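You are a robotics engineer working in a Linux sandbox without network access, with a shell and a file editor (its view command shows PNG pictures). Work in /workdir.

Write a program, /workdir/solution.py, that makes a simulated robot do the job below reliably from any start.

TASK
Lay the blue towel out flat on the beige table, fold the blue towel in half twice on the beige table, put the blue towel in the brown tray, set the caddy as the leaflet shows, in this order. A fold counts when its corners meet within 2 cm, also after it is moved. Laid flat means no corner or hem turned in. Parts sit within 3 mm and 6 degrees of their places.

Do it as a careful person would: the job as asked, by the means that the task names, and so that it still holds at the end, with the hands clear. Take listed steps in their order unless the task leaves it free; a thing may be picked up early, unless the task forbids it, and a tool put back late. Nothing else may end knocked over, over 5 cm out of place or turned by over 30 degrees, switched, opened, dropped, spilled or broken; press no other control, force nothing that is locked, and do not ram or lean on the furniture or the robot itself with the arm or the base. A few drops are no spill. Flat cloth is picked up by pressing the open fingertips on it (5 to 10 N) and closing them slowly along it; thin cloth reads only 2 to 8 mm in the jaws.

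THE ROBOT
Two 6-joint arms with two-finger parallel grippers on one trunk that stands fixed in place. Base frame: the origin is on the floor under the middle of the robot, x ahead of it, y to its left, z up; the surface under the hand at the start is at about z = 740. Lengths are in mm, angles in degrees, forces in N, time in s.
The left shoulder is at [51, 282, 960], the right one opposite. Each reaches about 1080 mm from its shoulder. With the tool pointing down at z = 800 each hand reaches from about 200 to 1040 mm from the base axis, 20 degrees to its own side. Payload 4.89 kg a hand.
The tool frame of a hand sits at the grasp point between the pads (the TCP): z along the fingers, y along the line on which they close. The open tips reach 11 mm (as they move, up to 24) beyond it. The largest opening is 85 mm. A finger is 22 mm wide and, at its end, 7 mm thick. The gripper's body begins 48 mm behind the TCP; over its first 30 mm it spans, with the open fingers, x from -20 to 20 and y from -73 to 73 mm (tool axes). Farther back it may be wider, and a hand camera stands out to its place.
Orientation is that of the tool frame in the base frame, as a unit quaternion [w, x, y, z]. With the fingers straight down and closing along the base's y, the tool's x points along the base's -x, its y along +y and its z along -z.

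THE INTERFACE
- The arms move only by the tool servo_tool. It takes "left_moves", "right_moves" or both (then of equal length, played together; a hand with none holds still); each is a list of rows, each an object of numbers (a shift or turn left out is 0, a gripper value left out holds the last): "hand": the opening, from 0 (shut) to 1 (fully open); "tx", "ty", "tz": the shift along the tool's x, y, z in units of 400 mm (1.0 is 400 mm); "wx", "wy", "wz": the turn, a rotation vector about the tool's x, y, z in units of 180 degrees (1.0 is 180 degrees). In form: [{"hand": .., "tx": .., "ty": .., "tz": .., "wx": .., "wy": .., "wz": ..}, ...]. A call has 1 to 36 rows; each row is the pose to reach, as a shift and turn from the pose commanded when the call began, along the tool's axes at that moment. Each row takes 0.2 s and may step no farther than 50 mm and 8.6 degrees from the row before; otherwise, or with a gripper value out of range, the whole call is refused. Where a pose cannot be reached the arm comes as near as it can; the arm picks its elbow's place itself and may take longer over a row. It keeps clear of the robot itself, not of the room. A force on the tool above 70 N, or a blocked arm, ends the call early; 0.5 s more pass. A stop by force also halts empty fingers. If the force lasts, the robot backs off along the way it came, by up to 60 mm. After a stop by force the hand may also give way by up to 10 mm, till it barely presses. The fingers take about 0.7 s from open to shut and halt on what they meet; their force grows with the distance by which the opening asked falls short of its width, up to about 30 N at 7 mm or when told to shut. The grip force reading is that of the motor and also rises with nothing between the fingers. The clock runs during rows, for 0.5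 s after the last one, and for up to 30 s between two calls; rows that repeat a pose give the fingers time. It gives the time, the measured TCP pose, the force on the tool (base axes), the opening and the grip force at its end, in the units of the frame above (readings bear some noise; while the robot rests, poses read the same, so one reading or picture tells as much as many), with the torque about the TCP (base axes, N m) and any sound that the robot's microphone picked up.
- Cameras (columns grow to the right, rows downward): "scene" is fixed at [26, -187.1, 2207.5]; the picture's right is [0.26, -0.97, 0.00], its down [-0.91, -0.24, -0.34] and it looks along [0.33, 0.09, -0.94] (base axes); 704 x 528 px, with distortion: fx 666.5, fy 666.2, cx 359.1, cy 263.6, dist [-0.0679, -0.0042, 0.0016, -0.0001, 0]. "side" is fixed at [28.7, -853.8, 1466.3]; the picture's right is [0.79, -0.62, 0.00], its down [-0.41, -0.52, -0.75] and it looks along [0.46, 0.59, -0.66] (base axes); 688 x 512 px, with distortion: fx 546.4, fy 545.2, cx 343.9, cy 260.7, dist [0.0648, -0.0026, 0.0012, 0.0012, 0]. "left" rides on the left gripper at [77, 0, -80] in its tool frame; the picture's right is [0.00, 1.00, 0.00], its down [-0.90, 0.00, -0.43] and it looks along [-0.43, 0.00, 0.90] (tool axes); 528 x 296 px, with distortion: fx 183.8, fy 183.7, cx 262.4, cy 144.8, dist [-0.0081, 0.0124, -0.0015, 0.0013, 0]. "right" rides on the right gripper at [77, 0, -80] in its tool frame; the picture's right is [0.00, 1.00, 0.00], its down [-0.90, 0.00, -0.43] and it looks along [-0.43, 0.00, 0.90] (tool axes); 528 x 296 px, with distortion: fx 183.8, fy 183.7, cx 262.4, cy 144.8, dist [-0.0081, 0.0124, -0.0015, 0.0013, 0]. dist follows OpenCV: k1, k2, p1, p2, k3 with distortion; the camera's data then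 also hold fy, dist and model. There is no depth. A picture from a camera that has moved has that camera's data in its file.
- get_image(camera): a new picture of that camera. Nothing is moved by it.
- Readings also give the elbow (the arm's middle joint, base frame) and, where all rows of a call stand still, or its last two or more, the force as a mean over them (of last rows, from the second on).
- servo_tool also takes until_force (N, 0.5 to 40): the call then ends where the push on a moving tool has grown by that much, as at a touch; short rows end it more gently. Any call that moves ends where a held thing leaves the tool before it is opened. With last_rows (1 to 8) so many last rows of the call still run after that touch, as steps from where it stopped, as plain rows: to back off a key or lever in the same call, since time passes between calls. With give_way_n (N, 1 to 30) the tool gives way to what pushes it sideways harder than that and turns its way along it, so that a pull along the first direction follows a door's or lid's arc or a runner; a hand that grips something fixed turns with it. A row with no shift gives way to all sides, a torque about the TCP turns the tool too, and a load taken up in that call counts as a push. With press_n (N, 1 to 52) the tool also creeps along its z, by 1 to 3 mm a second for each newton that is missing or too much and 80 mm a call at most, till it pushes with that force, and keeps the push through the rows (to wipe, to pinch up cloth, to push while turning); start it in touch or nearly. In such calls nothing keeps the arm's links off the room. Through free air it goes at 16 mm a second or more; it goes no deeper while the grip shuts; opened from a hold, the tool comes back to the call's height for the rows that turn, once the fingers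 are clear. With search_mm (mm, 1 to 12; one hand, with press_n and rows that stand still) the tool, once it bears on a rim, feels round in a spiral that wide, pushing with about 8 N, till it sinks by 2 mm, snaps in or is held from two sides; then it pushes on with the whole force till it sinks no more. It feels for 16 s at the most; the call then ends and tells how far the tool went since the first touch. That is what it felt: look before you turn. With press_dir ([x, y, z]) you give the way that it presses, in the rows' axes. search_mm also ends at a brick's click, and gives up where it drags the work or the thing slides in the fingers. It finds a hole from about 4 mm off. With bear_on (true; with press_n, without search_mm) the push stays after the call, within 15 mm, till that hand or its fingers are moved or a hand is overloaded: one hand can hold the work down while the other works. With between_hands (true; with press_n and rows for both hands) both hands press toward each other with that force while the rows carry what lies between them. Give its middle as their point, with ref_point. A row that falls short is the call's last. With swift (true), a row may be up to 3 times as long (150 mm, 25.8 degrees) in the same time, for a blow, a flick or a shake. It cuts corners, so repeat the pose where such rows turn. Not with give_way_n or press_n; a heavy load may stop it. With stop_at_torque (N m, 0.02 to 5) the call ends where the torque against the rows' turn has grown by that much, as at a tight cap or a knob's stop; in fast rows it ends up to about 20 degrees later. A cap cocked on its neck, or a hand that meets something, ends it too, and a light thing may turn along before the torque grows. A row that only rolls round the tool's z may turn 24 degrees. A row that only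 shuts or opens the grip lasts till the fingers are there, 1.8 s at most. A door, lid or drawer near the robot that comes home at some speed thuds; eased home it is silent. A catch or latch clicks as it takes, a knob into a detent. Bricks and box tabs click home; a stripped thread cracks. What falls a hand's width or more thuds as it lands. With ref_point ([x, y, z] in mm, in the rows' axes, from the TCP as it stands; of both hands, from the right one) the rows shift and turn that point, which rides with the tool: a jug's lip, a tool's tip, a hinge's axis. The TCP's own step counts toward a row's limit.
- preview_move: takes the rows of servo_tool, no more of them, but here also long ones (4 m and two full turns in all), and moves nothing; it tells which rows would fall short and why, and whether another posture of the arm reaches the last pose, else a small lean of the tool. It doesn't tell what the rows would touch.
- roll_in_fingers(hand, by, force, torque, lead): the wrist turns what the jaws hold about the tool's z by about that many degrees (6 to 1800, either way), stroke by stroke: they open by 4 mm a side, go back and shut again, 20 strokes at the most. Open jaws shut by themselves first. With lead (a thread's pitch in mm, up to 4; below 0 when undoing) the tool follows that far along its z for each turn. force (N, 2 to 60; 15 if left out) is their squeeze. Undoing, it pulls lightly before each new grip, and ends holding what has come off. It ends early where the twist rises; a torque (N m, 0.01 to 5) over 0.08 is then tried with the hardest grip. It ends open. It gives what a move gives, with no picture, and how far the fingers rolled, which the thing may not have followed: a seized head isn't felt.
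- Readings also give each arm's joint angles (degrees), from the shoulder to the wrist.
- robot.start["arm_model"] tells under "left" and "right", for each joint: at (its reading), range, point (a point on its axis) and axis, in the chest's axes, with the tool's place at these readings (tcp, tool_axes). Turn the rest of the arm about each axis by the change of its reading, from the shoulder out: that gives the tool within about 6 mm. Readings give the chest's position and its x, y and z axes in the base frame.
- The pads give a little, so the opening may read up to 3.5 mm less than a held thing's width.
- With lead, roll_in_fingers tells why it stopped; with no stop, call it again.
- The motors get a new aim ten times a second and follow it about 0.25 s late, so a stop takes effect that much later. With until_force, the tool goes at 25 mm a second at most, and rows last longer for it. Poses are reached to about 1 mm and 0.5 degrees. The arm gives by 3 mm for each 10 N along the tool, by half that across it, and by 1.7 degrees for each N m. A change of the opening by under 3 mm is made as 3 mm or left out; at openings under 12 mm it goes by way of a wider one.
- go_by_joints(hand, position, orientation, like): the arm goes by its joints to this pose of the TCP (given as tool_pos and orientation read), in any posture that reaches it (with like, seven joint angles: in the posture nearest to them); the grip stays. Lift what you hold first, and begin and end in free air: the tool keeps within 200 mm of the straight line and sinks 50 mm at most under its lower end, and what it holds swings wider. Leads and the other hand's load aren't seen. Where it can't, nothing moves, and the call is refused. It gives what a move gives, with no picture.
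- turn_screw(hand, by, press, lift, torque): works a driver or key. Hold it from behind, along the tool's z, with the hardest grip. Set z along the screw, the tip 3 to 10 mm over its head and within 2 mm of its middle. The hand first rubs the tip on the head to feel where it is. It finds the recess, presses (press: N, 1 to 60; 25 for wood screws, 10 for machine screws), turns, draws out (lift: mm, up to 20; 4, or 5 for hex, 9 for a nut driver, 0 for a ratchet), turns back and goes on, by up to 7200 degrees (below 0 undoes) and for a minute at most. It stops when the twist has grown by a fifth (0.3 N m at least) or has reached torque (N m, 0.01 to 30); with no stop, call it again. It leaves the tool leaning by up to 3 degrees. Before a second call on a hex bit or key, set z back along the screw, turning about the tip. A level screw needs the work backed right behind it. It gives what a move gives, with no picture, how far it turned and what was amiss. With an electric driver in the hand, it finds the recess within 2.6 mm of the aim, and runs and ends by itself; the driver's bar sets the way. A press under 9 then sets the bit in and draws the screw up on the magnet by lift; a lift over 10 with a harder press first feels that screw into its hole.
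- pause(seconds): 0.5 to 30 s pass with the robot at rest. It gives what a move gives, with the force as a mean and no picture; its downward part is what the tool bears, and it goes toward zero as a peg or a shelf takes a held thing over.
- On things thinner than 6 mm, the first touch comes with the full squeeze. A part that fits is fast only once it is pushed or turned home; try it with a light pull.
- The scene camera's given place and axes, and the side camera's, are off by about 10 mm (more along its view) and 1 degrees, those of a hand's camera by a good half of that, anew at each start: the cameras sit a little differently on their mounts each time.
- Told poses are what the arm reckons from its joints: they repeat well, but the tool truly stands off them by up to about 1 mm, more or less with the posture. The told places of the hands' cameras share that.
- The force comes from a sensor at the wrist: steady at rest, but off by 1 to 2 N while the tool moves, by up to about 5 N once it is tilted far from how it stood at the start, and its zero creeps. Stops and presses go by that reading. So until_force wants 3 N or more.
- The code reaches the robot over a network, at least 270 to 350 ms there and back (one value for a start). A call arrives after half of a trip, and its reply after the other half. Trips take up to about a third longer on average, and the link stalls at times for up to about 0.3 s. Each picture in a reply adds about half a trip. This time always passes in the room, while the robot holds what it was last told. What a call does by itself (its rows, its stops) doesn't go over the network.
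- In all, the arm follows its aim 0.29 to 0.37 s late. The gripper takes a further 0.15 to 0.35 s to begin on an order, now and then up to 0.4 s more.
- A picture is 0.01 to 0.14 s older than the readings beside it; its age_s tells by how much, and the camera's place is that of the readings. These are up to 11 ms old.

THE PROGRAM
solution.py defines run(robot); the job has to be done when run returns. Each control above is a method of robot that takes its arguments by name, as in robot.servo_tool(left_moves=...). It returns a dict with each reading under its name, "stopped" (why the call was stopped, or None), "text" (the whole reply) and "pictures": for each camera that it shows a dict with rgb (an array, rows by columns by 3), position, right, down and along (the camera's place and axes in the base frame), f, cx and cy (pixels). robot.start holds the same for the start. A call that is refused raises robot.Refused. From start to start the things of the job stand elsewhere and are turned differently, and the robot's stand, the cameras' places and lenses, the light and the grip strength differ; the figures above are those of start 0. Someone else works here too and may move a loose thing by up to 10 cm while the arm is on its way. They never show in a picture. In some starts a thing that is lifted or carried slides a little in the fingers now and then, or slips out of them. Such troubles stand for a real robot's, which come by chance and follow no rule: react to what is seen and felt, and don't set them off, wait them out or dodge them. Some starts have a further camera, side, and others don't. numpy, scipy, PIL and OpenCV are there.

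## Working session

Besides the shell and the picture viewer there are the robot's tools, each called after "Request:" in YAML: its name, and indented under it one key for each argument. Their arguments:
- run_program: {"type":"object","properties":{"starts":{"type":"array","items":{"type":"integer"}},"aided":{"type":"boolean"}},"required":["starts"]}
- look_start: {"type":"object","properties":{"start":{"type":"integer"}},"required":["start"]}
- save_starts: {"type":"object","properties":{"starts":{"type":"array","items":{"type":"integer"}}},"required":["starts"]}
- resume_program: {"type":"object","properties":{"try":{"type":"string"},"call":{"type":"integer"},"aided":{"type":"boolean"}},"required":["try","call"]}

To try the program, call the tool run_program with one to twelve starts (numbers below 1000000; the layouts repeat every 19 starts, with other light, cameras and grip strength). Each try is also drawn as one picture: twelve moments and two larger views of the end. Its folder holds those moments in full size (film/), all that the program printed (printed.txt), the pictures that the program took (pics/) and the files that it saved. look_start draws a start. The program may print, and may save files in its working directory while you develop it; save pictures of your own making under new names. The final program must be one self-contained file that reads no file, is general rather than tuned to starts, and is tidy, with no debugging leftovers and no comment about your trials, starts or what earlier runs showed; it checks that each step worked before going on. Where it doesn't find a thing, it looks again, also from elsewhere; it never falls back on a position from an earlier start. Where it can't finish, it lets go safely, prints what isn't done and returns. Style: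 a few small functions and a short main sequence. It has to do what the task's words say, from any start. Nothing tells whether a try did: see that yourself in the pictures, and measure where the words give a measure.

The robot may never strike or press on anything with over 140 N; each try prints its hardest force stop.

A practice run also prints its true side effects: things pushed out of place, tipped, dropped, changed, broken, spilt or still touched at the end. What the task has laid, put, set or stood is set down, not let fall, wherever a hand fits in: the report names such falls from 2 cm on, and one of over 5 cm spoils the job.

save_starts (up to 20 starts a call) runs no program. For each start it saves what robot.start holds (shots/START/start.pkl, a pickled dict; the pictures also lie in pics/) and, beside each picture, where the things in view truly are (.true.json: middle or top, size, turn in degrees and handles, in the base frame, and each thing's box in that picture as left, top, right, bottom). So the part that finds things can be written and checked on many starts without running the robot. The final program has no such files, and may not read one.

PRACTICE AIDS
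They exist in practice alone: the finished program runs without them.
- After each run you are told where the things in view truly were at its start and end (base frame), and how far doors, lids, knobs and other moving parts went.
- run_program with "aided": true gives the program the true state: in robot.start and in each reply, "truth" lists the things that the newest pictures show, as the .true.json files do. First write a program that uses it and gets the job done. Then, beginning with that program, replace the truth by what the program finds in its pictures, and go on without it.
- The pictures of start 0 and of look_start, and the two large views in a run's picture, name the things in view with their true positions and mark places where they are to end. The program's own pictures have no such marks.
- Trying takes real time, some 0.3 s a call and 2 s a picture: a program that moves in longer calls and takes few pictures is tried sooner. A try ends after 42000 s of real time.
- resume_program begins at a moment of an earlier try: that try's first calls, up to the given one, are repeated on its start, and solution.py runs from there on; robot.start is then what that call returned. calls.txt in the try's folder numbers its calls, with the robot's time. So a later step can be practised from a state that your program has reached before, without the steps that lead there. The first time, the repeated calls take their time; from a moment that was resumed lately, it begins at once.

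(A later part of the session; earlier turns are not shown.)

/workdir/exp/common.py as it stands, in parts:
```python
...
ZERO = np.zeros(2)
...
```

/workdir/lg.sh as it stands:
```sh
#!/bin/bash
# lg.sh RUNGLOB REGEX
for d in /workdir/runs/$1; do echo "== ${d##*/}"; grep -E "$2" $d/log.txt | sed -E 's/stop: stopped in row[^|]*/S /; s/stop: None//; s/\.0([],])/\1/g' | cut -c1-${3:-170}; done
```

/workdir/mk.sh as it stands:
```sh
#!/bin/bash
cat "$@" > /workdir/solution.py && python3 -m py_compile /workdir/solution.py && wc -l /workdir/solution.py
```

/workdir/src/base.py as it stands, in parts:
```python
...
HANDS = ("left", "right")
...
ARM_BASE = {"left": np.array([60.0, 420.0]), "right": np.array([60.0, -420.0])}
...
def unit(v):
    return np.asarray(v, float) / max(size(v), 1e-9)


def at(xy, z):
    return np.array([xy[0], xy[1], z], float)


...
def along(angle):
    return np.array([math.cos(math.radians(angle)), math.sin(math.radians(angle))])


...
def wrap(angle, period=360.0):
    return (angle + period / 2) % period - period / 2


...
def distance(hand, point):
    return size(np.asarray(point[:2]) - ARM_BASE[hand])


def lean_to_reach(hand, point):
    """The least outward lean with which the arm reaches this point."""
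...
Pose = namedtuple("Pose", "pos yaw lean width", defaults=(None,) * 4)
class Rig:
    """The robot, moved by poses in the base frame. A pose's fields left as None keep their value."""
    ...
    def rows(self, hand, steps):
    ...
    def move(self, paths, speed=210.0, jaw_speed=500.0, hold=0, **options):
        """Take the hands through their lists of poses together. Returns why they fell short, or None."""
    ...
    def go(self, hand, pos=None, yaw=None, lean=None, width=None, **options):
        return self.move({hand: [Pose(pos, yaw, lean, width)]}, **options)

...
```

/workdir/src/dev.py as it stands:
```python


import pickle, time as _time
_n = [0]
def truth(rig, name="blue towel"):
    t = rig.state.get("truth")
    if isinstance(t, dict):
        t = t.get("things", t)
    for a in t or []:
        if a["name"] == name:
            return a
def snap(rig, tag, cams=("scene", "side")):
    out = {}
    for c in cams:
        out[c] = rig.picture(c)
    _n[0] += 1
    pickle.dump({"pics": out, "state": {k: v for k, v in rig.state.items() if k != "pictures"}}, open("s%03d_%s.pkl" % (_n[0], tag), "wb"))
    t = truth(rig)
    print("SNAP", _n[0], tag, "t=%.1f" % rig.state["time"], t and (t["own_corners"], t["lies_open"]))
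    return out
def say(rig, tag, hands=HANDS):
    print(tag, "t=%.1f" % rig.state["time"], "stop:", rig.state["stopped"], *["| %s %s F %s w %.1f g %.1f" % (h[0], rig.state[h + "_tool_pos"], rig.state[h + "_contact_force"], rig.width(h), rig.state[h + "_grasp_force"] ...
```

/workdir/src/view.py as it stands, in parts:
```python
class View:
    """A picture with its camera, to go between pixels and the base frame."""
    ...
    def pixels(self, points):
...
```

View /workdir/v/a.png

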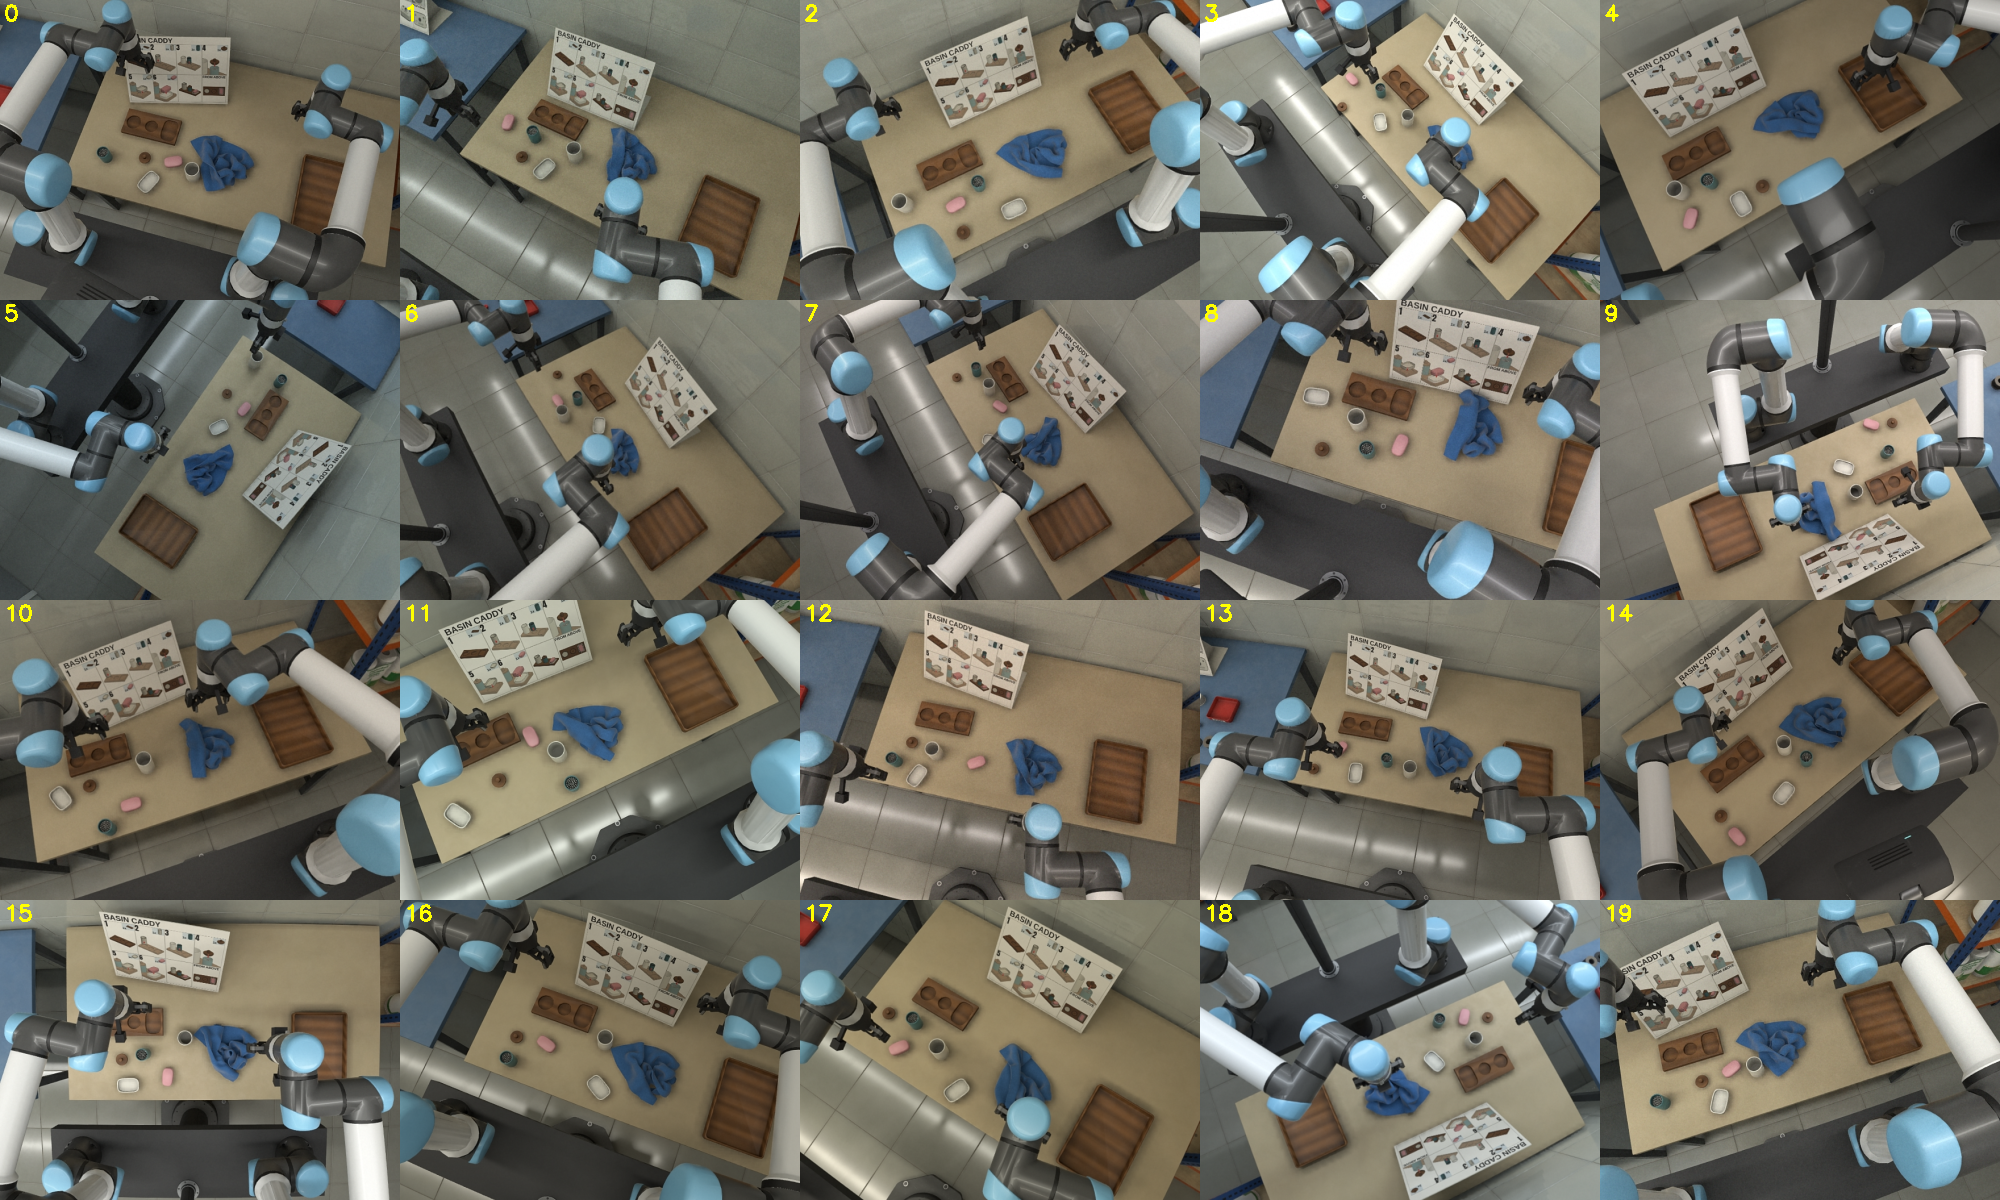

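```bash
cd /workdir && cat > t.py <<'E'
import cv2,numpy as np,json,glob,pickle
ALL={}
for k in range(20):
    T={}
    for f in glob.glob(f'shots/{k}/pics/*.true.json'):
        d=json.load(open(f))
        for t in (d if isinstance(d,list) else d.get('things',d)): T[t['name']]=t
    ALL[k]=T
    c=np.array(T['beige table']['top'][:2])
    s=''
    for n in ['tooth mug','bud jar','jar lid','guest soap dish','pink guest soap']:
        if n not in T: s+=' ?'; continue
        p=np.array(T[n]['centre'][:2]); s+=' %s(%d,%d)d%d'%(n.split()[-1],*(p-c),np.linalg.norm(p-(60,420)))
    L=T.get('leaflet')
    st=pickle.load(open(f'shots/{k}/start.pkl','rb'))
    print(k,c.astype(int),s, L and ((L['centre'][:2]-c).astype(int), L['yaw']), np.round(st['left_tool_pos']).astype(int), np.round(st['right_tool_pos']).astype(int))
pickle.dump(ALL,open('truth.pkl','wb'))
print({n:{tuple(T[n]['size']) for T in ALL.values() if n in T and 'size' in T[n]} for n in ALL[0]})
print({n for T in ALL.values() for n in T})
E
python3 t.py
```

```text
0 [ 628 -150]  mug(-197,143)d565 jar(-214,504)d360 lid(-178,350)d447 dish(-272,302)d399 soap(-166,232)d525 (array([189, 310]), -77.0) [ 658  246 1089] [ 630 -375 1050]
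1 [928 -50]  mug(-159,212)d754 jar(-158,402)d713 lid(-256,403)d615 dish(-262,291)d631 soap(-149,544)d722 None [ 608  426 1082] [ 544 -134 1008]
2 [ 628 -200]  mug(-111,573)d459 jar(-165,297)d516 lid(-296,420)d337 dish(-302,221)d479 soap(-193,404)d432 (array([204,  93]), -89.0) [ 712  290 1017] [ 674 -401  996]
3 [ 778 -200]  mug(-153,218)d693 jar(-154,414)d600 lid(-344,484)d397 dish(-256,297)d563 soap(-215,571)d505 None [ 538  159 1097] [ 548 -247 1021]
4 [678 300]  mug(-145,473)d590 jar(-168,364)d511 lid(-271,209)d358 dish(-290,305)d376 soap(-247,484)d519 None [ 208  916 1082] [ 468   73 1042]
5 [ 878 -100]  mug(-232,551)d586 jar(-76,533)d742 lid(-257,344)d587 dish(-198,183)d705 soap(-146,326)d699 None [ 645  378 1084] [ 541 -144 1014]
6 [ 878 -100]  mug(-256,308)d600 jar(-149,350)d690 lid(-157,550)d661 dish(-135,175)d765 soap(-235,403)d594 None [ 602  361 1026] [ 562 -196 1029]
7 [828 -50]  mug(-148,351)d631 jar(-152,474)d616 lid(-254,500)d514 dish(-270,114)d612 soap(-147,247)d659 None [ 690  412 1026] [ 548 -116 1066]
8 [ 578 -300]  mug(-151,400)d486 jar(-235,338)d475 lid(-272,490)d336 dish(-106,569)d438 soap(-183,244)d582 (array([146, 150]), -86.0) [ 552   95 1068] [ 560 -421 1009]
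9 [ 578 -300]  mug(-68,181)d702 jar(-171,392)d477 lid(-289,487)d326 dish(-190,189)d624 soap(-320,392)d383 (array([171,  69]), -89.0) [ 620    9 1007] [ 512 -407 1037]
10 [ 678 -100]  mug(-144,200)d571 jar(-326,381)d323 lid(-151,420)d477 dish(-167,527)d451 soap(-267,289)d420 (array([184, 164]), -81.0) [ 518  215 1094] [ 541 -146 1052]
11 [728 -50]  mug(-195,149)d571 jar(-310,149)d480 lid(-189,368)d489 dish(-239,536)d434 soap(-99,210)d625 (array([176, 102]), -92.0) [ 615  281 1060] [ 686 -261 1014]
12 [ 928 -150]  mug(-197,360)d703 jar(-262,511)d608 lid(-171,472)d703 dish(-303,410)d587 soap(-200,189)d769 None [ 562  303 1067] [ 524 -199  996]
13 [ 878 -100]  mug(-220,123)d717 jar(-195,228)d688 lid(-286,542)d532 dish(-270,353)d572 soap(-173,449)d648 None [ 582  304 1057] [ 527 -190 1097]
14 [ 578 -300]  mug(-122,168)d679 jar(-217,135)d657 lid(-177,522)d394 dish(-262,284)d505 soap(-276,519)d314 (array([218, 131]), -85.0) [ 556   64 1020] [ 486 -464 1053]
15 [ 628 -150]  mug(-104,155)d622 jar(-167,323)d470 lid(-190,418)d407 dish(-294,392)d326 soap(-261,231)d457 (array([210, 214]), -100.0) [ 610  154 1042] [ 497 -258 1082]
16 [ 628 -150]  mug(-109,173)d606 jar(-297,478)d286 lid(-205,494)d370 dish(-276,136)d523 soap(-192,377)d422 (array([155, 153]), -95.0) [ 593  281 1084] [ 644 -283 1026]
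17 [928 -50]  mug(-204,270)d693 jar(-161,412)d709 lid(-184,526)d686 dish(-290,141)d665 soap(-272,408)d599 None [ 638  336 1035] [ 638 -156 1051]
18 [628  50]  mug(-166,370)d402 jar(-304,279)d279 lid(-233,489)d355 dish(-158,188)d448 soap(-277,393)d291 (array([180,  98]), -91.0) [ 500  544 1049] [ 474   18 1098]
19 [ 628 -150]  mug(-197,143)d565 jar(-215,504)d359 lid(-178,350)d447 dish(-272,302)d399 soap(-166,232)d525 (array([189, 310]), -77.0) [ 599  243 1055] [ 534 -290 1090]
{'blue towel': set(), 'beige table': {(1290.0, 710.0)}, 'brown tray': {(206.0, 296.0)}, 'tooth mug': {(56.0, 56.0, 88.0)}, 'bud jar': {(48.0, 48.0, 70.0)}, 'jar lid': {(48.0, 48.0, 29.0)}, 'guest soap dish': {(58.0, 88.0, 22.0)}, 'pink guest soap': {(43.0, 73.0, 24.0)}, 'leaflet': {(420.0, 193.0, 265.0)}, 'basin caddy': {(234.0, 110.0, 18.0)}, 'towel tray': {(220.0, 310.0, 35.0)}}
{'blue towel', 'guest soap dish', 'beige table', 'towel tray', 'tooth mug', 'bud jar', 'jar lid', 'basin caddy', 'brown tray', 'pink guest soap', 'leaflet'}
```

```bash
cd /workdir
cat > exp/e7.py <<'E'


def run(robot):
    rig = Rig(robot)
    T = np.array(truth(rig, "beige table")["top"][:2])
    snap(rig, "start", ("scene",))
    Q = {"left": T + (-170, 330), "right": T + (-170, -200)}
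    for h in HANDS:
        d = distance(h, Q[h])
        Q[h] = ARM_BASE[h] + unit(Q[h] - ARM_BASE[h]) * np.clip(d, 400, 760)
    for yaw, lean, z in ((0, 0, 1100), (-70, 0, 1040), (-35, 22, 1060), (35, -18, 1060), (70, 0, 1040)):
        poses = {h: [Pose(at(Q[h] + along(yaw) * (20 - lean * 5), z), yaw, along(yaw) * lean + lean_to_reach(h, at(Q[h], z)))] for h in HANDS}
        rig.move(poses, hold=1)
        snap(rig, "cal", HANDS)
    snap(rig, "mid", ("scene",))
    things = {n: truth(rig, n) for n in ["tooth mug", "bud jar", "jar lid", "guest soap dish", "pink guest soap", "basin caddy"]}
    rig.go("right", at(ARM_BASE["right"] + (380, 0), 1050), 0, ZERO)
    for n, t in things.items():
        if t is None: continue
        p = np.array(t["centre"][:2])
        yaw = wrap(t["yaw"] - 90, 180) if "soap" in n else 0
        rig.go("left", at(p, 900), yaw, lean_to_reach("left", at(p, 900)), hold=1)
        snap(rig, n.split()[-1], ("left",))
    for yaw in (-90, 90):
        rig.go("left", at(p, 900), yaw, hold=1)
        snap(rig, "caddy", ("left",))
    rig.go("left", at(ARM_BASE["left"] + along(-15) * 330, 900), 0, ZERO)
    for z in (900, 800, 760):
        steps = [Pose(at(ARM_BASE["left"] + along(-15) * d, z), 0, ZERO, 85) for d in (320, 300, 290, 280, 270, 260, 250, 240)]
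        print(z, robot.preview_move(left_moves=rig.rows("left", steps))["text"][:600])
E
./mk.sh src/base.py src/view.py src/dev.py exp/common.py exp/e7.py
```

```text
368 /workdir/solution.py
```

Request:
run_program:
  starts: [1,4,5,8,9,12,14,15,16,18]
  aided: true

```text
start 1: the program ran to its end; ended at 55 s after 38 calls; force stops 0; side effects: none; picture: runs/009_start1/film.png
truly, at the start (base frame, mm): blue towel middle [851.0, -32.0, 761.0], its own corners [[789.0, -24.0, 743.0], [881.0, -112.0, 743.0], [951.0, 96.0, 743.0], [730.0, -13.0, 760.0]], 27% lying open; beige table top [928.0, -50.0, 740.0], turned -90.0 degrees; brown tray top [768.0, -430.0, 745.0], turned -90.0 degrees; tooth mug middle [769.0, 162.0, 784.0], turned -75.0 degrees; bud jar middle [770.0, 352.0, 775.0], turned -1.0 degrees; jar lid middle [672.0, 353.0, 754.0], turned 171.0 degrees; guest soap dish middle [666.0, 241.0, 751.0], turned 75.0 degrees; pink guest soap middle [779.0, 494.0, 752.0], turned -74.0 degrees; basin caddy middle [888.0, 315.0, 749.0], turned -90.0 degrees
truly, at the end (base frame, mm): blue towel middle [851.0, -32.0, 761.0], its own corners [[789.0, -24.0, 743.0], [881.0, -112.0, 743.0], [951.0, 96.0, 743.0], [730.0, -13.0, 760.0]], 27% lying open; beige table top [928.0, -50.0, 740.0], turned -90.0 degrees; brown tray top [768.0, -430.0, 745.0], turned -90.0 degrees; tooth mug middle [769.0, 162.0, 784.0], turned -75.0 degrees; bud jar middle [770.0, 352.0, 775.0], turned -1.0 degrees; jar lid middle [672.0, 353.0, 754.0], turned 171.0 degrees; guest soap dish middle [666.0, 241.0, 751.0], turned 75.0 degrees; pink guest soap middle [779.0, 494.0, 752.0], turned -74.0 degrees; towel tray middle [768.0, -430.0, 757.0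], turned -90.0 degrees

start 4: the program ran to its end; ended at 60 s after 38 calls; force stops 0; side effects: none; picture: runs/009_start4/film.png
truly, at the start (base frame, mm): blue towel middle [581.0, 264.0, 761.0], its own corners [[536.0, 234.0, 743.0], [657.0, 224.0, 743.0], [618.0, 438.0, 744.0], [477.0, 231.0, 759.0]], 30% lying open; beige table top [678.0, 300.0, 740.0], turned -90.0 degrees; brown tray top [518.0, -80.0, 745.0], turned -90.0 degrees; tooth mug middle [533.0, 773.0, 784.0], turned 172.0 degrees; bud jar middle [510.0, 664.0, 775.0], turned -164.0 degrees; jar lid middle [407.0, 509.0, 754.0], turned -88.0 degrees; guest soap dish middle [388.0, 605.0, 751.0], turned -89.0 degrees; pink guest soap middle [431.0, 784.0, 752.0], turned 49.0 degrees; towel tray middle [518.0, -80.0, 757.0], turned -90.0 degrees
truly, at the end (base frame, mm): blue towel middle [581.0, 264.0, 761.0], its own corners [[536.0, 234.0, 743.0], [657.0, 224.0, 743.0], [618.0, 438.0, 744.0], [477.0, 231.0, 759.0]], 30% lying open; beige table top [678.0, 300.0, 740.0], turned -90.0 degrees; brown tray top [518.0, -80.0, 745.0], turned -90.0 degrees; tooth mug middle [533.0, 773.0, 784.0], turned 172.0 degrees; bud jar middle [510.0, 664.0, 775.0], turned -164.0 degrees; jar lid middle [407.0, 509.0, 754.0], turned -88.0 degrees; guest soap dish middle [388.0, 605.0, 751.0], turned -89.0 degrees; pink guest soap middle [431.0, 784.0, 752.0], turned 49.0 degrees; pack of kitchen rolls middle [725.0, -612.0, 1060.0], turned -89.0 degrees

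start 5: the program ran to its end; ended at 60 s after 38 calls; force stops 0; side effects: none; picture: runs/009_start5/film.png
truly, at the start (base frame, mm): blue towel middle [747.0, -122.0, 761.0], its own corners [[688.0, -149.0, 743.0], [821.0, -169.0, 743.0], [768.0, 47.0, 744.0], [667.0, -187.0, 762.0]], 30% lying open; beige table top [878.0, -100.0, 740.0], turned -90.0 degrees; brown tray top [718.0, -480.0, 745.0], turned -90.0 degrees; tooth mug middle [646.0, 451.0, 784.0], turned -36.0 degrees; bud jar middle [802.0, 433.0, 775.0], turned -83.0 degrees; jar lid middle [621.0, 244.0, 754.0], turned 17.0 degrees; guest soap dish middle [680.0, 83.0, 751.0], turned 149.0 degrees; pink guest soap middle [732.0, 226.0, 752.0], turned -6.0 degrees; basin caddy middle [838.0, 265.0, 749.0], turned -90.0 degrees
truly, at the end (base frame, mm): blue towel middle [747.0, -122.0, 761.0], its own corners [[688.0, -149.0, 743.0], [821.0, -169.0, 743.0], [768.0, 47.0, 744.0], [667.0, -187.0, 762.0]], 30% lying open; beige table top [878.0, -100.0, 740.0], turned -90.0 degrees; brown tray top [718.0, -480.0, 745.0], turned -90.0 degrees; tooth mug middle [646.0, 451.0, 784.0], turned -36.0 degrees; bud jar middle [802.0, 433.0, 775.0], turned -83.0 degrees; jar lid middle [621.0, 244.0, 754.0], turned 17.0 degrees; guest soap dish middle [680.0, 83.0, 751.0], turned 149.0 degrees; pink guest soap middle [732.0, 226.0, 752.0], turned -6.0 degrees; towel tray middle [718.0, -480.0, 757.0], turned -90.0 degrees

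start 8: the program ran to its end; ended at 58 s after 38 calls; force stops 0; side effects: none; picture: runs/009_start8/film.png
truly, at the start (base frame, mm): blue towel middle [515.0, -273.0, 764.0], its own corners [[449.0, -251.0, 743.0], [538.0, -364.0, 748.0], [625.0, -196.0, 743.0], [408.0, -203.0, 743.0]], 24% lying open; beige table top [578.0, -300.0, 740.0], turned -90.0 degrees; brown tray top [418.0, -680.0, 745.0], turned -90.0 degrees; tooth mug middle [427.0, 100.0, 784.0], turned -172.0 degrees; bud jar middle [343.0, 38.0, 775.0], turned -153.0 degrees; jar lid middle [306.0, 190.0, 754.0], turned 161.0 degrees; guest soap dish middle [472.0, 269.0, 751.0], turned -172.0 degrees; pink guest soap middle [395.0, -56.0, 752.0], turned 84.0 degrees; basin caddy middle [538.0, 65.0, 749.0], turned -90.0 degrees; leaflet middle [724.0, -150.0, 873.0], turned -86.0 degrees; towel tray middle [418.0, -680.0, 757.0], turned -90.0 degrees
truly, at the end (base frame, mm): blue towel middle [515.0, -273.0, 764.0], its own corners [[449.0, -251.0, 743.0], [538.0, -364.0, 748.0], [625.0, -196.0, 743.0], [408.0, -203.0, 743.0]], 24% lying open; beige table top [578.0, -300.0, 740.0], turned -90.0 degrees; brown tray top [418.0, -680.0, 745.0], turned -90.0 degrees; tooth mug middle [427.0, 100.0, 784.0], turned -172.0 degrees; bud jar middle [343.0, 38.0, 775.0], turned -153.0 degrees; jar lid middle [306.0, 190.0, 754.0], turned 161.0 degrees; guest soap dish middle [472.0, 269.0, 751.0], turned -172.0 degrees; pink guest soap middle [395.0, -56.0, 752.0], turned 84.0 degrees; basin caddy middle [538.0, 65.0, 749.0], turned -90.0 degrees; towel tray middle [418.0, -680.0, 757.0], turned -90.0 degrees; leaflet middle [724.0, -150.0, 873.0], turned -86.0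 degrees

start 9: the program ran to its end; ended at 59 s after 38 calls; force stops 0; side effects: none; picture: runs/009_start9/film.png
truly, at the start (base frame, mm): blue towel middle [510.0, -305.0, 762.0], its own corners [[442.0, -283.0, 743.0], [532.0, -392.0, 746.0], [642.0, -239.0, 743.0], [411.0, -215.0, 743.0]], 26% lying open; beige table top [578.0, -300.0, 740.0], turned -90.0 degrees; brown tray top [418.0, -680.0, 745.0], turned -90.0 degrees; tooth mug middle [510.0, -119.0, 784.0], turned 99.0 degrees; bud jar middle [407.0, 92.0, 775.0], turned 150.0 degrees; jar lid middle [289.0, 187.0, 754.0], turned -178.0 degrees; guest soap dish middle [388.0, -111.0, 751.0], turned -42.0 degrees; pink guest soap middle [258.0, 92.0, 752.0], turned 137.0 degrees; basin caddy middle [538.0, 65.0, 749.0], turned -90.0 degrees; leaflet middle [749.0, -231.0, 873.0], turned -89.0 degrees; towel tray middle [418.0, -680.0, 757.0], turned -90.0 degrees
truly, at the end (base frame, mm): blue towel middle [510.0, -305.0, 762.0], its own corners [[442.0, -283.0, 743.0], [532.0, -392.0, 746.0], [642.0, -239.0, 743.0], [411.0, -215.0, 743.0]], 26% lying open; beige table top [578.0, -300.0, 740.0], turned -90.0 degrees; brown tray top [418.0, -680.0, 745.0], turned -90.0 degrees; tooth mug middle [510.0, -119.0, 784.0], turned 99.0 degrees; bud jar middle [407.0, 92.0, 775.0], turned 150.0 degrees; jar lid middle [289.0, 187.0, 754.0], turned -178.0 degrees; guest soap dish middle [388.0, -111.0, 751.0], turned -42.0 degrees; pink guest soap middle [258.0, 92.0, 752.0], turned 137.0 degrees; basin caddy middle [538.0, 65.0, 749.0], turned -90.0 degrees; towel tray middle [418.0, -680.0, 757.0], turned -90.0 degrees; leaflet middle [749.0, -231.0, 873.0], turned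 -89.0 degrees

start 12: the program ran to its end; ended at 56 s after 38 calls; force stops 0; side effects: none; picture: runs/009_start12/film.png
truly, at the start (base frame, mm): blue towel middle [754.0, -186.0, 763.0], its own corners [[695.0, -188.0, 743.0], [800.0, -259.0, 744.0], [835.0, -60.0, 743.0], [643.0, -213.0, 759.0]], 27% lying open; beige table top [928.0, -150.0, 740.0], turned -90.0 degrees; brown tray top [768.0, -530.0, 745.0], turned -90.0 degrees; tooth mug middle [731.0, 210.0, 784.0], turned -166.0 degrees; bud jar middle [666.0, 361.0, 775.0], turned -157.0 degrees; jar lid middle [757.0, 322.0, 754.0], turned -36.0 degrees; guest soap dish middle [625.0, 260.0, 751.0], turned -112.0 degrees; pink guest soap middle [728.0, 39.0, 752.0], turned 32.0 degrees
truly, at the end (base frame, mm): blue towel middle [754.0, -186.0, 763.0], its own corners [[695.0, -188.0, 743.0], [800.0, -259.0, 744.0], [835.0, -60.0, 743.0], [643.0, -213.0, 759.0]], 27% lying open; beige table top [928.0, -150.0, 740.0], turned -90.0 degrees; brown tray top [768.0, -530.0, 745.0], turned -90.0 degrees; tooth mug middle [731.0, 210.0, 784.0], turned -166.0 degrees; bud jar middle [666.0, 361.0, 775.0], turned -157.0 degrees; jar lid middle [757.0, 322.0, 754.0], turned -36.0 degrees; guest soap dish middle [625.0, 260.0, 751.0], turned -112.0 degrees; pink guest soap middle [728.0, 39.0, 752.0], turned 32.0 degrees

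start 14: the program ran to its end; ended at 58 s after 38 calls; force stops 0; side effects: none; picture: runs/009_start14/film.png
truly, at the start (base frame, mm): blue towel middle [446.0, -318.0, 760.0], its own corners [[369.0, -328.0, 743.0], [498.0, -412.0, 745.0], [545.0, -172.0, 744.0], [328.0, -320.0, 765.0]], 32% lying open; beige table top [578.0, -300.0, 740.0], turned -90.0 degrees; brown tray top [418.0, -680.0, 745.0], turned -90.0 degrees; tooth mug middle [456.0, -132.0, 784.0], turned 65.0 degrees; bud jar middle [361.0, -165.0, 775.0], turned -38.0 degrees; jar lid middle [401.0, 222.0, 754.0], turned -89.0 degrees; guest soap dish middle [316.0, -16.0, 751.0], turned 12.0 degrees; pink guest soap middle [302.0, 219.0, 752.0], turned 94.0 degrees; basin caddy middle [538.0, 65.0, 749.0], turned -90.0 degrees; towel tray middle [418.0, -680.0, 757.0], turned -90.0 degrees; leaflet middle [796.0, -169.0, 873.0], turned -85.0 degrees
truly, at the end (base frame, mm): blue towel middle [446.0, -318.0, 760.0], its own corners [[369.0, -328.0, 743.0], [498.0, -412.0, 745.0], [545.0, -172.0, 744.0], [328.0, -320.0, 765.0]], 32% lying open; beige table top [578.0, -300.0, 740.0], turned -90.0 degrees; brown tray top [418.0, -680.0, 745.0], turned -90.0 degrees; tooth mug middle [456.0, -132.0, 784.0], turned 65.0 degrees; bud jar middle [361.0, -165.0, 775.0], turned -38.0 degrees; jar lid middle [401.0, 222.0, 754.0], turned -89.0 degrees; guest soap dish middle [316.0, -16.0, 751.0], turned 12.0 degrees; pink guest soap middle [302.0, 219.0, 752.0], turned 94.0 degrees; basin caddy middle [538.0, 65.0, 749.0], turned -90.0 degrees; towel tray middle [418.0, -680.0, 757.0], turned -90.0 degrees

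start 15: the program ran to its end; ended at 58 s after 38 calls; force stops 0; side effects: none; picture: runs/009_start15/film.png
truly, at the start (base frame, mm): blue towel middle [470.0, -167.0, 761.0], its own corners [[406.0, -183.0, 743.0], [536.0, -240.0, 743.0], [535.0, -24.0, 743.0], [345.0, -184.0, 743.0]], 28% lying open; beige table top [628.0, -150.0, 740.0], turned -90.0 degrees; brown tray top [468.0, -530.0, 745.0], turned -90.0 degrees; tooth mug middle [524.0, 5.0, 784.0], turned -100.0 degrees; bud jar middle [461.0, 173.0, 775.0], turned -68.0 degrees; jar lid middle [438.0, 268.0, 754.0], turned 109.0 degrees; guest soap dish middle [334.0, 242.0, 751.0], turned 2.0 degrees; pink guest soap middle [367.0, 81.0, 752.0], turned 84.0 degrees; basin caddy middle [588.0, 215.0, 749.0], turned -90.0 degrees; leaflet middle [838.0, 64.0, 873.0], turned -100.0 degrees; towel tray middle [468.0, -530.0, 757.0], turned -90.0 degrees
truly, at the end (base frame, mm): blue towel middle [470.0, -167.0, 761.0], its own corners [[406.0, -183.0, 743.0], [536.0, -240.0, 743.0], [535.0, -24.0, 743.0], [345.0, -184.0, 743.0]], 28% lying open; beige table top [628.0, -150.0, 740.0], turned -90.0 degrees; brown tray top [468.0, -530.0, 745.0], turned -90.0 degrees; tooth mug middle [524.0, 5.0, 784.0], turned -100.0 degrees; bud jar middle [461.0, 173.0, 775.0], turned -68.0 degrees; jar lid middle [438.0, 268.0, 754.0], turned 109.0 degrees; guest soap dish middle [334.0, 242.0, 751.0], turned 2.0 degrees; pink guest soap middle [367.0, 81.0, 752.0], turned 84.0 degrees; basin caddy middle [588.0, 215.0, 749.0], turned -90.0 degrees; towel tray middle [468.0, -530.0, 757.0], turned -90.0 degrees

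start 16: the program ran to its end; ended at 60 s after 38 calls; force stops 0; side effects: none; picture: runs/009_start16/film.png
truly, at the start (base frame, mm): blue towel middle [469.0, -171.0, 760.0], its own corners [[419.0, -192.0, 743.0], [532.0, -197.0, 743.0], [506.0, -5.0, 743.0], [359.0, -218.0, 756.0]], 31% lying open; beige table top [628.0, -150.0, 740.0], turned -90.0 degrees; brown tray top [468.0, -530.0, 745.0], turned -90.0 degrees; tooth mug middle [519.0, 23.0, 784.0], turned -11.0 degrees; bud jar middle [331.0, 328.0, 775.0], turned 66.0 degrees; jar lid middle [423.0, 344.0, 754.0], turned 4.0 degrees; guest soap dish middle [352.0, -14.0, 751.0], turned -31.0 degrees; pink guest soap middle [436.0, 227.0, 752.0], turned -17.0 degrees; basin caddy middle [588.0, 215.0, 749.0], turned -90.0 degrees; leaflet middle [783.0, 3.0, 873.0], turned -95.0 degrees; towel tray middle [468.0, -530.0, 757.0], turned -90.0 degrees
truly, at the end (base frame, mm): blue towel middle [469.0, -171.0, 760.0], its own corners [[419.0, -192.0, 743.0], [532.0, -197.0, 743.0], [506.0, -5.0, 743.0], [359.0, -218.0, 756.0]], 31% lying open; beige table top [628.0, -150.0, 740.0], turned -90.0 degrees; brown tray top [468.0, -530.0, 745.0], turned -90.0 degrees; tooth mug middle [519.0, 23.0, 784.0], turned -11.0 degrees; bud jar middle [331.0, 328.0, 775.0], turned 66.0 degrees; jar lid middle [423.0, 344.0, 754.0], turned 4.0 degrees; guest soap dish middle [352.0, -14.0, 751.0], turned -31.0 degrees; pink guest soap middle [436.0, 227.0, 752.0], turned -17.0 degrees; basin caddy middle [588.0, 215.0, 749.0], turned -90.0 degrees; towel tray middle [468.0, -530.0, 757.0], turned -90.0 degrees

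start 18: the program ran to its end; ended at 59 s after 38 calls; force stops 0; side effects: none; picture: runs/009_start18/film.png
truly, at the start (base frame, mm): blue towel middle [504.0, 22.0, 761.0], its own corners [[444.0, 12.0, 743.0], [552.0, -61.0, 743.0], [575.0, 168.0, 744.0], [406.0, -4.0, 756.0]], 30% lying open; beige table top [628.0, 50.0, 740.0], turned -90.0 degrees; brown tray top [468.0, -330.0, 745.0], turned -90.0 degrees; tooth mug middle [462.0, 420.0, 784.0], turned -44.0 degrees; bud jar middle [324.0, 329.0, 775.0], turned -124.0 degrees; jar lid middle [395.0, 539.0, 754.0], turned 143.0 degrees; guest soap dish middle [470.0, 238.0, 751.0], turned 109.0 degrees; pink guest soap middle [351.0, 443.0, 752.0], turned -129.0 degrees; basin caddy middle [588.0, 415.0, 749.0], turned -90.0 degrees; leaflet middle [808.0, 148.0, 873.0], turned -91.0 degrees
truly, at the end (base frame, mm): blue towel middle [504.0, 22.0, 761.0], its own corners [[444.0, 12.0, 743.0], [552.0, -61.0, 743.0], [575.0, 168.0, 744.0], [406.0, -4.0, 756.0]], 30% lying open; beige table top [628.0, 50.0, 740.0], turned -90.0 degrees; brown tray top [468.0, -330.0, 745.0], turned -90.0 degrees; tooth mug middle [462.0, 420.0, 784.0], turned -44.0 degrees; bud jar middle [324.0, 329.0, 775.0], turned -124.0 degrees; jar lid middle [395.0, 539.0, 754.0], turned 143.0 degrees; guest soap dish middle [470.0, 238.0, 751.0], turned 109.0 degrees; pink guest soap middle [351.0, 443.0, 752.0], turned -129.0 degrees; basin caddy middle [588.0, 415.0, 749.0], turned -90.0 degrees; towel tray middle [468.0, -330.0, 757.0], turned -90.0 degrees
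```

```bash
cd /workdir && tail -12 runs/009_start1/log.txt | cut -c1-400; ./lg.sh '009*' WHY 260 | head -30; python3 show.py '009_start15' left,right - 4 480
```

```text
SNAP 7 mid t=18.2 ([[789.0, -24.0, 743.0], [881.0, -112.0, 743.0], [951.0, 96.0, 743.0], [730.0, -13.0, 760.0]], 0.27)
SNAP 8 mug t=26.0 ([[789.0, -24.0, 743.0], [881.0, -112.0, 743.0], [951.0, 96.0, 743.0], [730.0, -13.0, 760.0]], 0.27)
SNAP 9 jar t=28.7 ([[789.0, -24.0, 743.0], [881.0, -112.0, 743.0], [951.0, 96.0, 743.0], [730.0, -13.0, 760.0]], 0.27)
SNAP 10 lid t=31.0 ([[789.0, -24.0, 743.0], [881.0, -112.0, 743.0], [951.0, 96.0, 743.0], [730.0, -13.0, 760.0]], 0.27)
SNAP 11 dish t=33.2 ([[789.0, -24.0, 743.0], [881.0, -112.0, 743.0], [951.0, 96.0, 743.0], [730.0, -13.0, 760.0]], 0.27)
SNAP 12 soap t=36.3 ([[789.0, -24.0, 743.0], [881.0, -112.0, 743.0], [951.0, 96.0, 743.0], [730.0, -13.0, 760.0]], 0.27)
SNAP 13 caddy t=39.0 ([[789.0, -24.0, 743.0], [881.0, -112.0, 743.0], [951.0, 96.0, 743.0], [730.0, -13.0, 760.0]], 0.27)
SNAP 14 caddy t=43.3 ([[789.0, -24.0, 743.0], [881.0, -112.0, 743.0], [951.0, 96.0, 743.0], [730.0, -13.0, 760.0]], 0.27)
SNAP 15 caddy t=50.0 ([[789.0, -24.0, 743.0], [881.0, -112.0, 743.0], [951.0, 96.0, 743.0], [730.0, -13.0, 760.0]], 0.27)
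900 every row is in reach
800 left hand would fall short: row 7, 8 (row 7: the arm would meet the robot's body; short by 11.0 mm and 0.0 degrees; no clear posture reaches the last pose from here; it does with the tool turned by [-11.0, 11.0, 0.0] degrees about the base axes)
760 left hand would fall short: row 5, 6, 7, 8 (row 5: the arm would meet the robot's body; short by 4.0 mm and 0.0 degrees; another posture of the arm reaches the last pose)
== 009_start1
WHY t=14.6 the left arm fell short || chest axes: [[1, -0.0001, 0], [0.0001, 1, 0.0001], [0, -0.0001, 1]] {'left': (array([ 848.,  343., 1060.]), 35, array([-15., -10.]), [-7.1, 52.1, 0, 24, 62.8, 80.8, 20.7]), 'right': (array([ 848., -187., 1060.]), 35, array
== 009_start12
WHY t=15.3 the left arm fell short || chest axes: [[1, 0, -0.0001], [0, 1, 0], [0.0001, 0, 1]] {'left': (array([ 848.,  243., 1060.]), 35, array([-15., -10.]), [-0.1, 62.5, 0, 3.9, 53.3, 79.4, 30.4]), 'right': (array([ 848., -287., 1060.]), 35, array([-15., -1
== 009_start14
== 009_start15
== 009_start16
== 009_start18
== 009_start4
WHY t=16.8 the left arm fell short || chest axes: [[1, 0, 0], [0, 1, 0], [0, 0, 1]] {'left': (array([ 598.,  693., 1060.]), 35, array([-15., -10.]), [-40.7, 21, 0, 74.5, 79.9, 89.9, -12]), 'right': (array([ 598.,  163., 1060.]), 35, array([-15., -10.]), [38.7,
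== 009_start5
== 009_start8
== 009_start9
```

View /workdir/v/a.png

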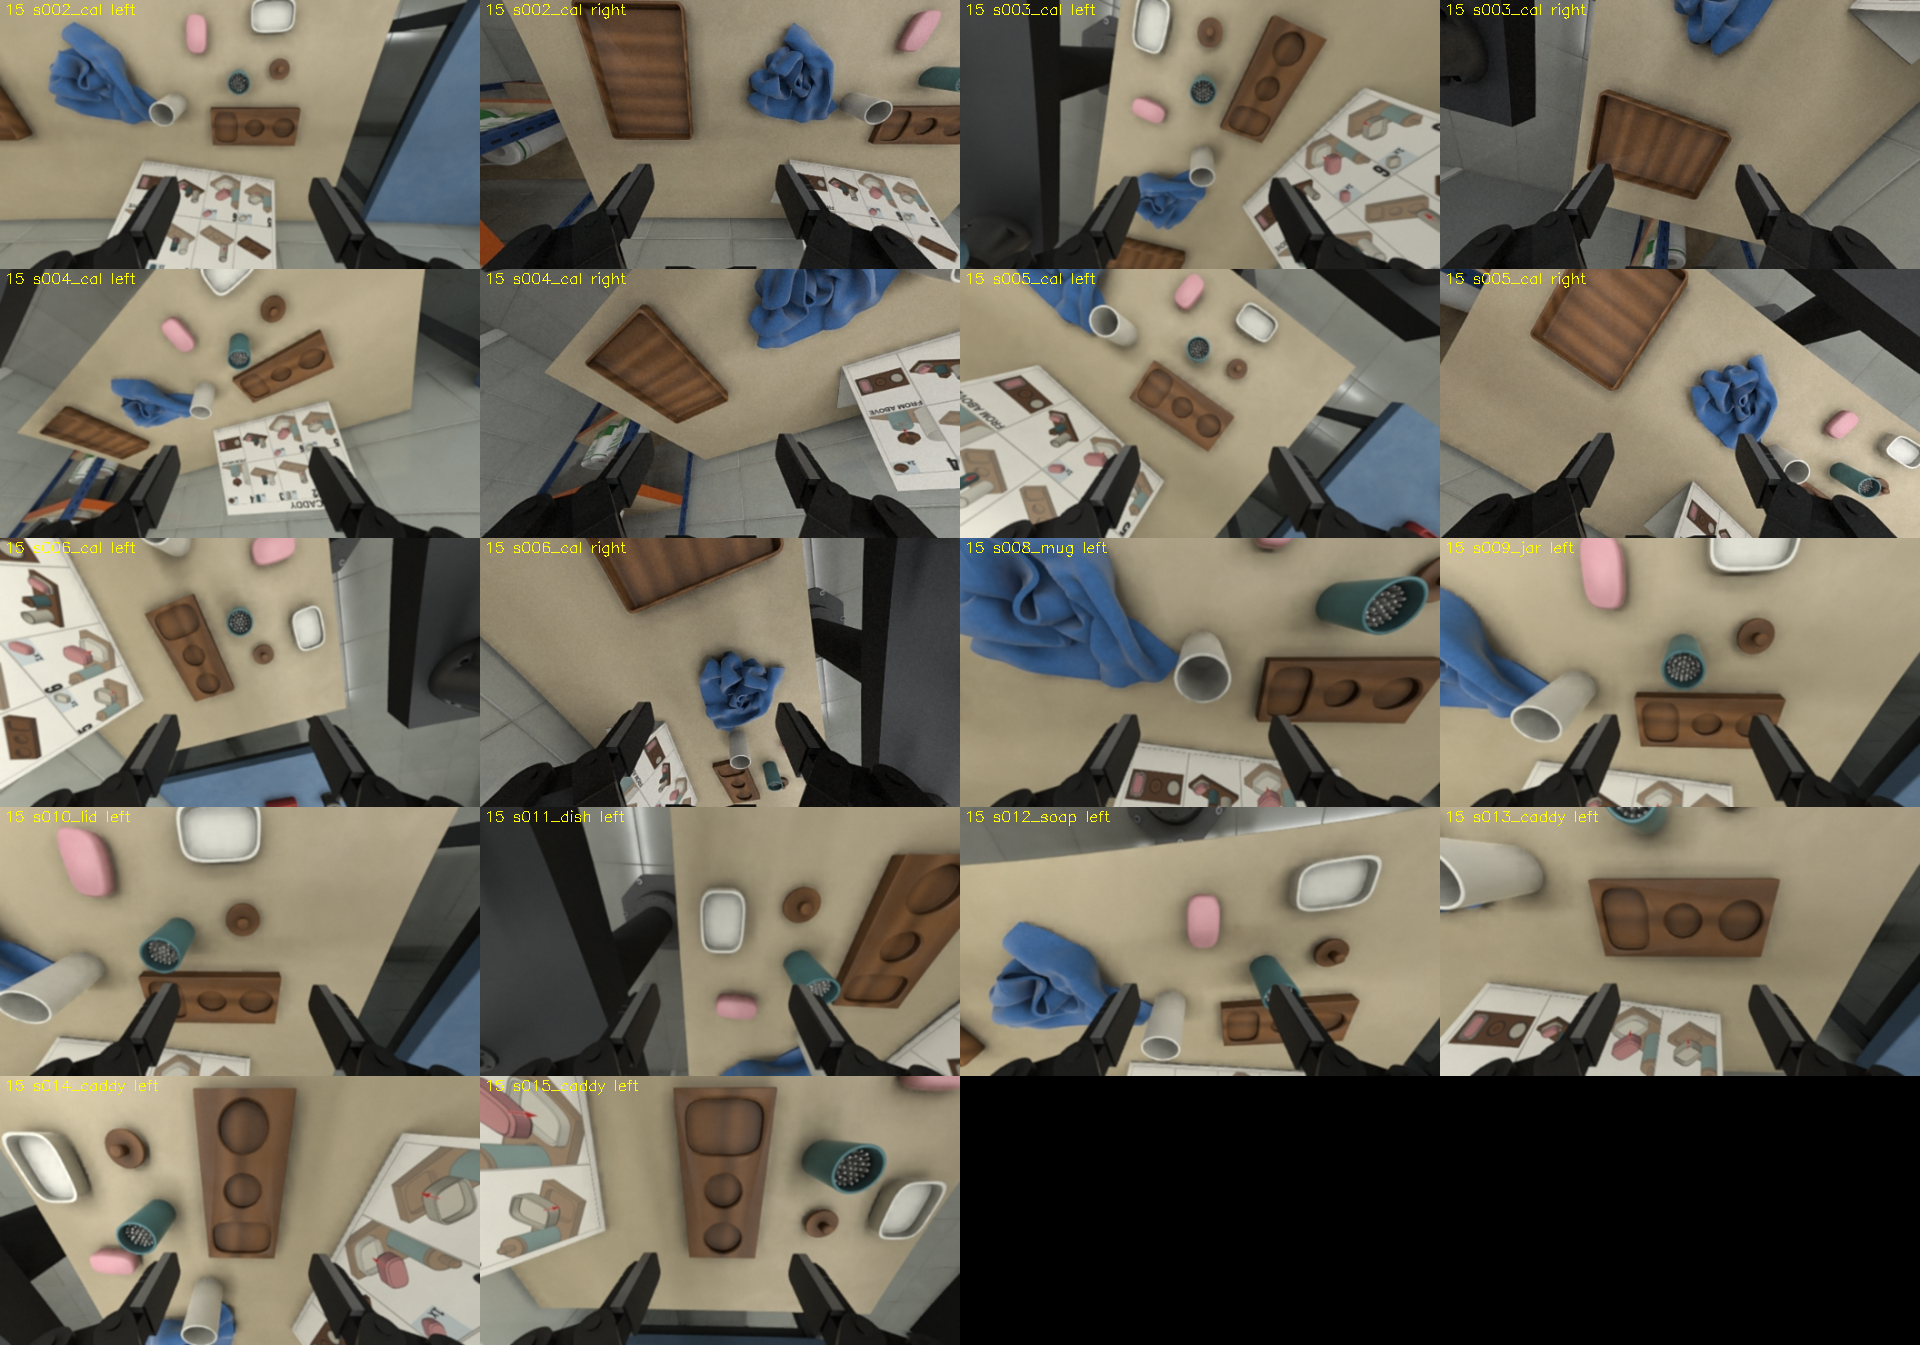

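```bash
cd /workdir && cat > lab.py <<'E'
import pickle,glob,sys,json,time
exec(open('/workdir/src/base.py').read()); exec(open('/workdir/src/view.py').read())
TR=pickle.load(open('/workdir/truth.pkl','rb'))
def snaps(run,tag=None):
    out=[]
    for f in sorted(glob.glob(f'/workdir/runs/{run}/s[0-9]*.pkl')):
        if tag is None or f.split('/')[-1][5:-4] in tag.split(','): out.append(pickle.load(open(f,'rb')))
    return out
def views(run,tag,cam): return [View(s['pics'][cam]) for s in snaps(run,tag) if cam in s['pics']]
def tile(ims,cols,name='a'):
    H=max(i.shape[0] for i in ims); W=max(i.shape[1] for i in ims)
    ims=[i if i.ndim==3 else np.dstack([i]*3) for i in ims]
    ims=[np.pad(i,((0,H-i.shape[0]),(0,W-i.shape[1]),(0,0))) for i in ims]
    while len(ims)%cols: ims.append(np.zeros_like(ims[0]))
    cv2.imwrite(f'/workdir/v/{name}.png',np.vstack([np.hstack(ims[k:k+cols]) for k in range(0,len(ims),cols)])[:,:,::-1])
S9=[1,4,5,8,9,12,14,15,16,18]
np.set_printoptions(precision=2,suppress=True,linewidth=200)
E
grep WHY runs/009_start4/log.txt
cat > t.py <<'E'
from lab import *
def col(v,p,r=2):
    x,y=v.pixels(np.array(p,float)).round().astype(int)
    if not(r<=x<v.rgb.shape[1]-r and r<=y<v.rgb.shape[0]-r): return np.full(3,np.nan)
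    return np.median(v.rgb[y-r:y+r+1,x-r:x+r+1].reshape(-1,3),0)+2
ch=lambda c: np.array([np.log(c[0]/c[1]),np.log(c[2]/c[1]),np.log(c[1])])
for k in S9:
    T=TR[k]; c=np.array(T['beige table']['top']); s=''
    for cam,tag in (('scene','start'),('right','cal'),('left','cal')):
        v=views(f'009_start{k}',tag,cam)[0]
        t=np.nanmedian([ch(col(v,c+(du,dv,0))) for du in(-60,20) for dv in (-200,-240,240)],0); s+=f' {cam[0]}{t}'
    print(k,s)
    s=''
    for n,z in (('tooth mug',800),('bud jar',790),('jar lid',752),('guest soap dish',748),('pink guest soap',764),('basin caddy',758),('blue towel',770)):
        s+=f" {n.split()[-1]}{ch(col(v,[*T[n]['centre'][:2],z]))-t}"
    print('    ',s)
E
python3 t.py
```

```text
WHY t=16.8 the left arm fell short || chest axes: [[1.0, 0.0, 0.0], [0.0, 1.0, 0.0], [0.0, 0.0, 1.0]] {'left': (array([ 598.,  693., 1060.]), 35, array([-15., -10.]), [-40.7, 21.0, 0.0, 74.5, 79.9, 89.9, -12.0]), 'right': (array([ 598.,  163., 1060.]), 35, array([-15., -10.]), [38.7, 62.4, 0.0, 3.3, 50.6, 91.2, 11.9])}
1  s[ 0.07 -0.24  4.83] r[ 0.13 -0.27  4.7 ] l[ 0.1  -0.28  4.49]
      mug[-0.06  0.14 -0.69] jar[-0.07  0.19 -0.42] lid[ 0.19 -0.04 -0.26] dish[-0.09  0.17  0.57] soap[0.22 0.26 0.21] caddy[ 0.28 -0.23 -0.81] towel[-0.61  0.61 -0.52]
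4  s[ 0.11 -0.23  4.6 ] r[ 0.12 -0.25  4.57] l[ 0.08 -0.22  4.66]Traceback (most recent call last):
  File "/workdir/t.py", line 15, in <module>
    s+=f" {n.split()[-1]}{ch(col(v,[*T[n]['centre'][:2],z]))-t}"
                                     ~^^^
KeyError: 'basin caddy'
```

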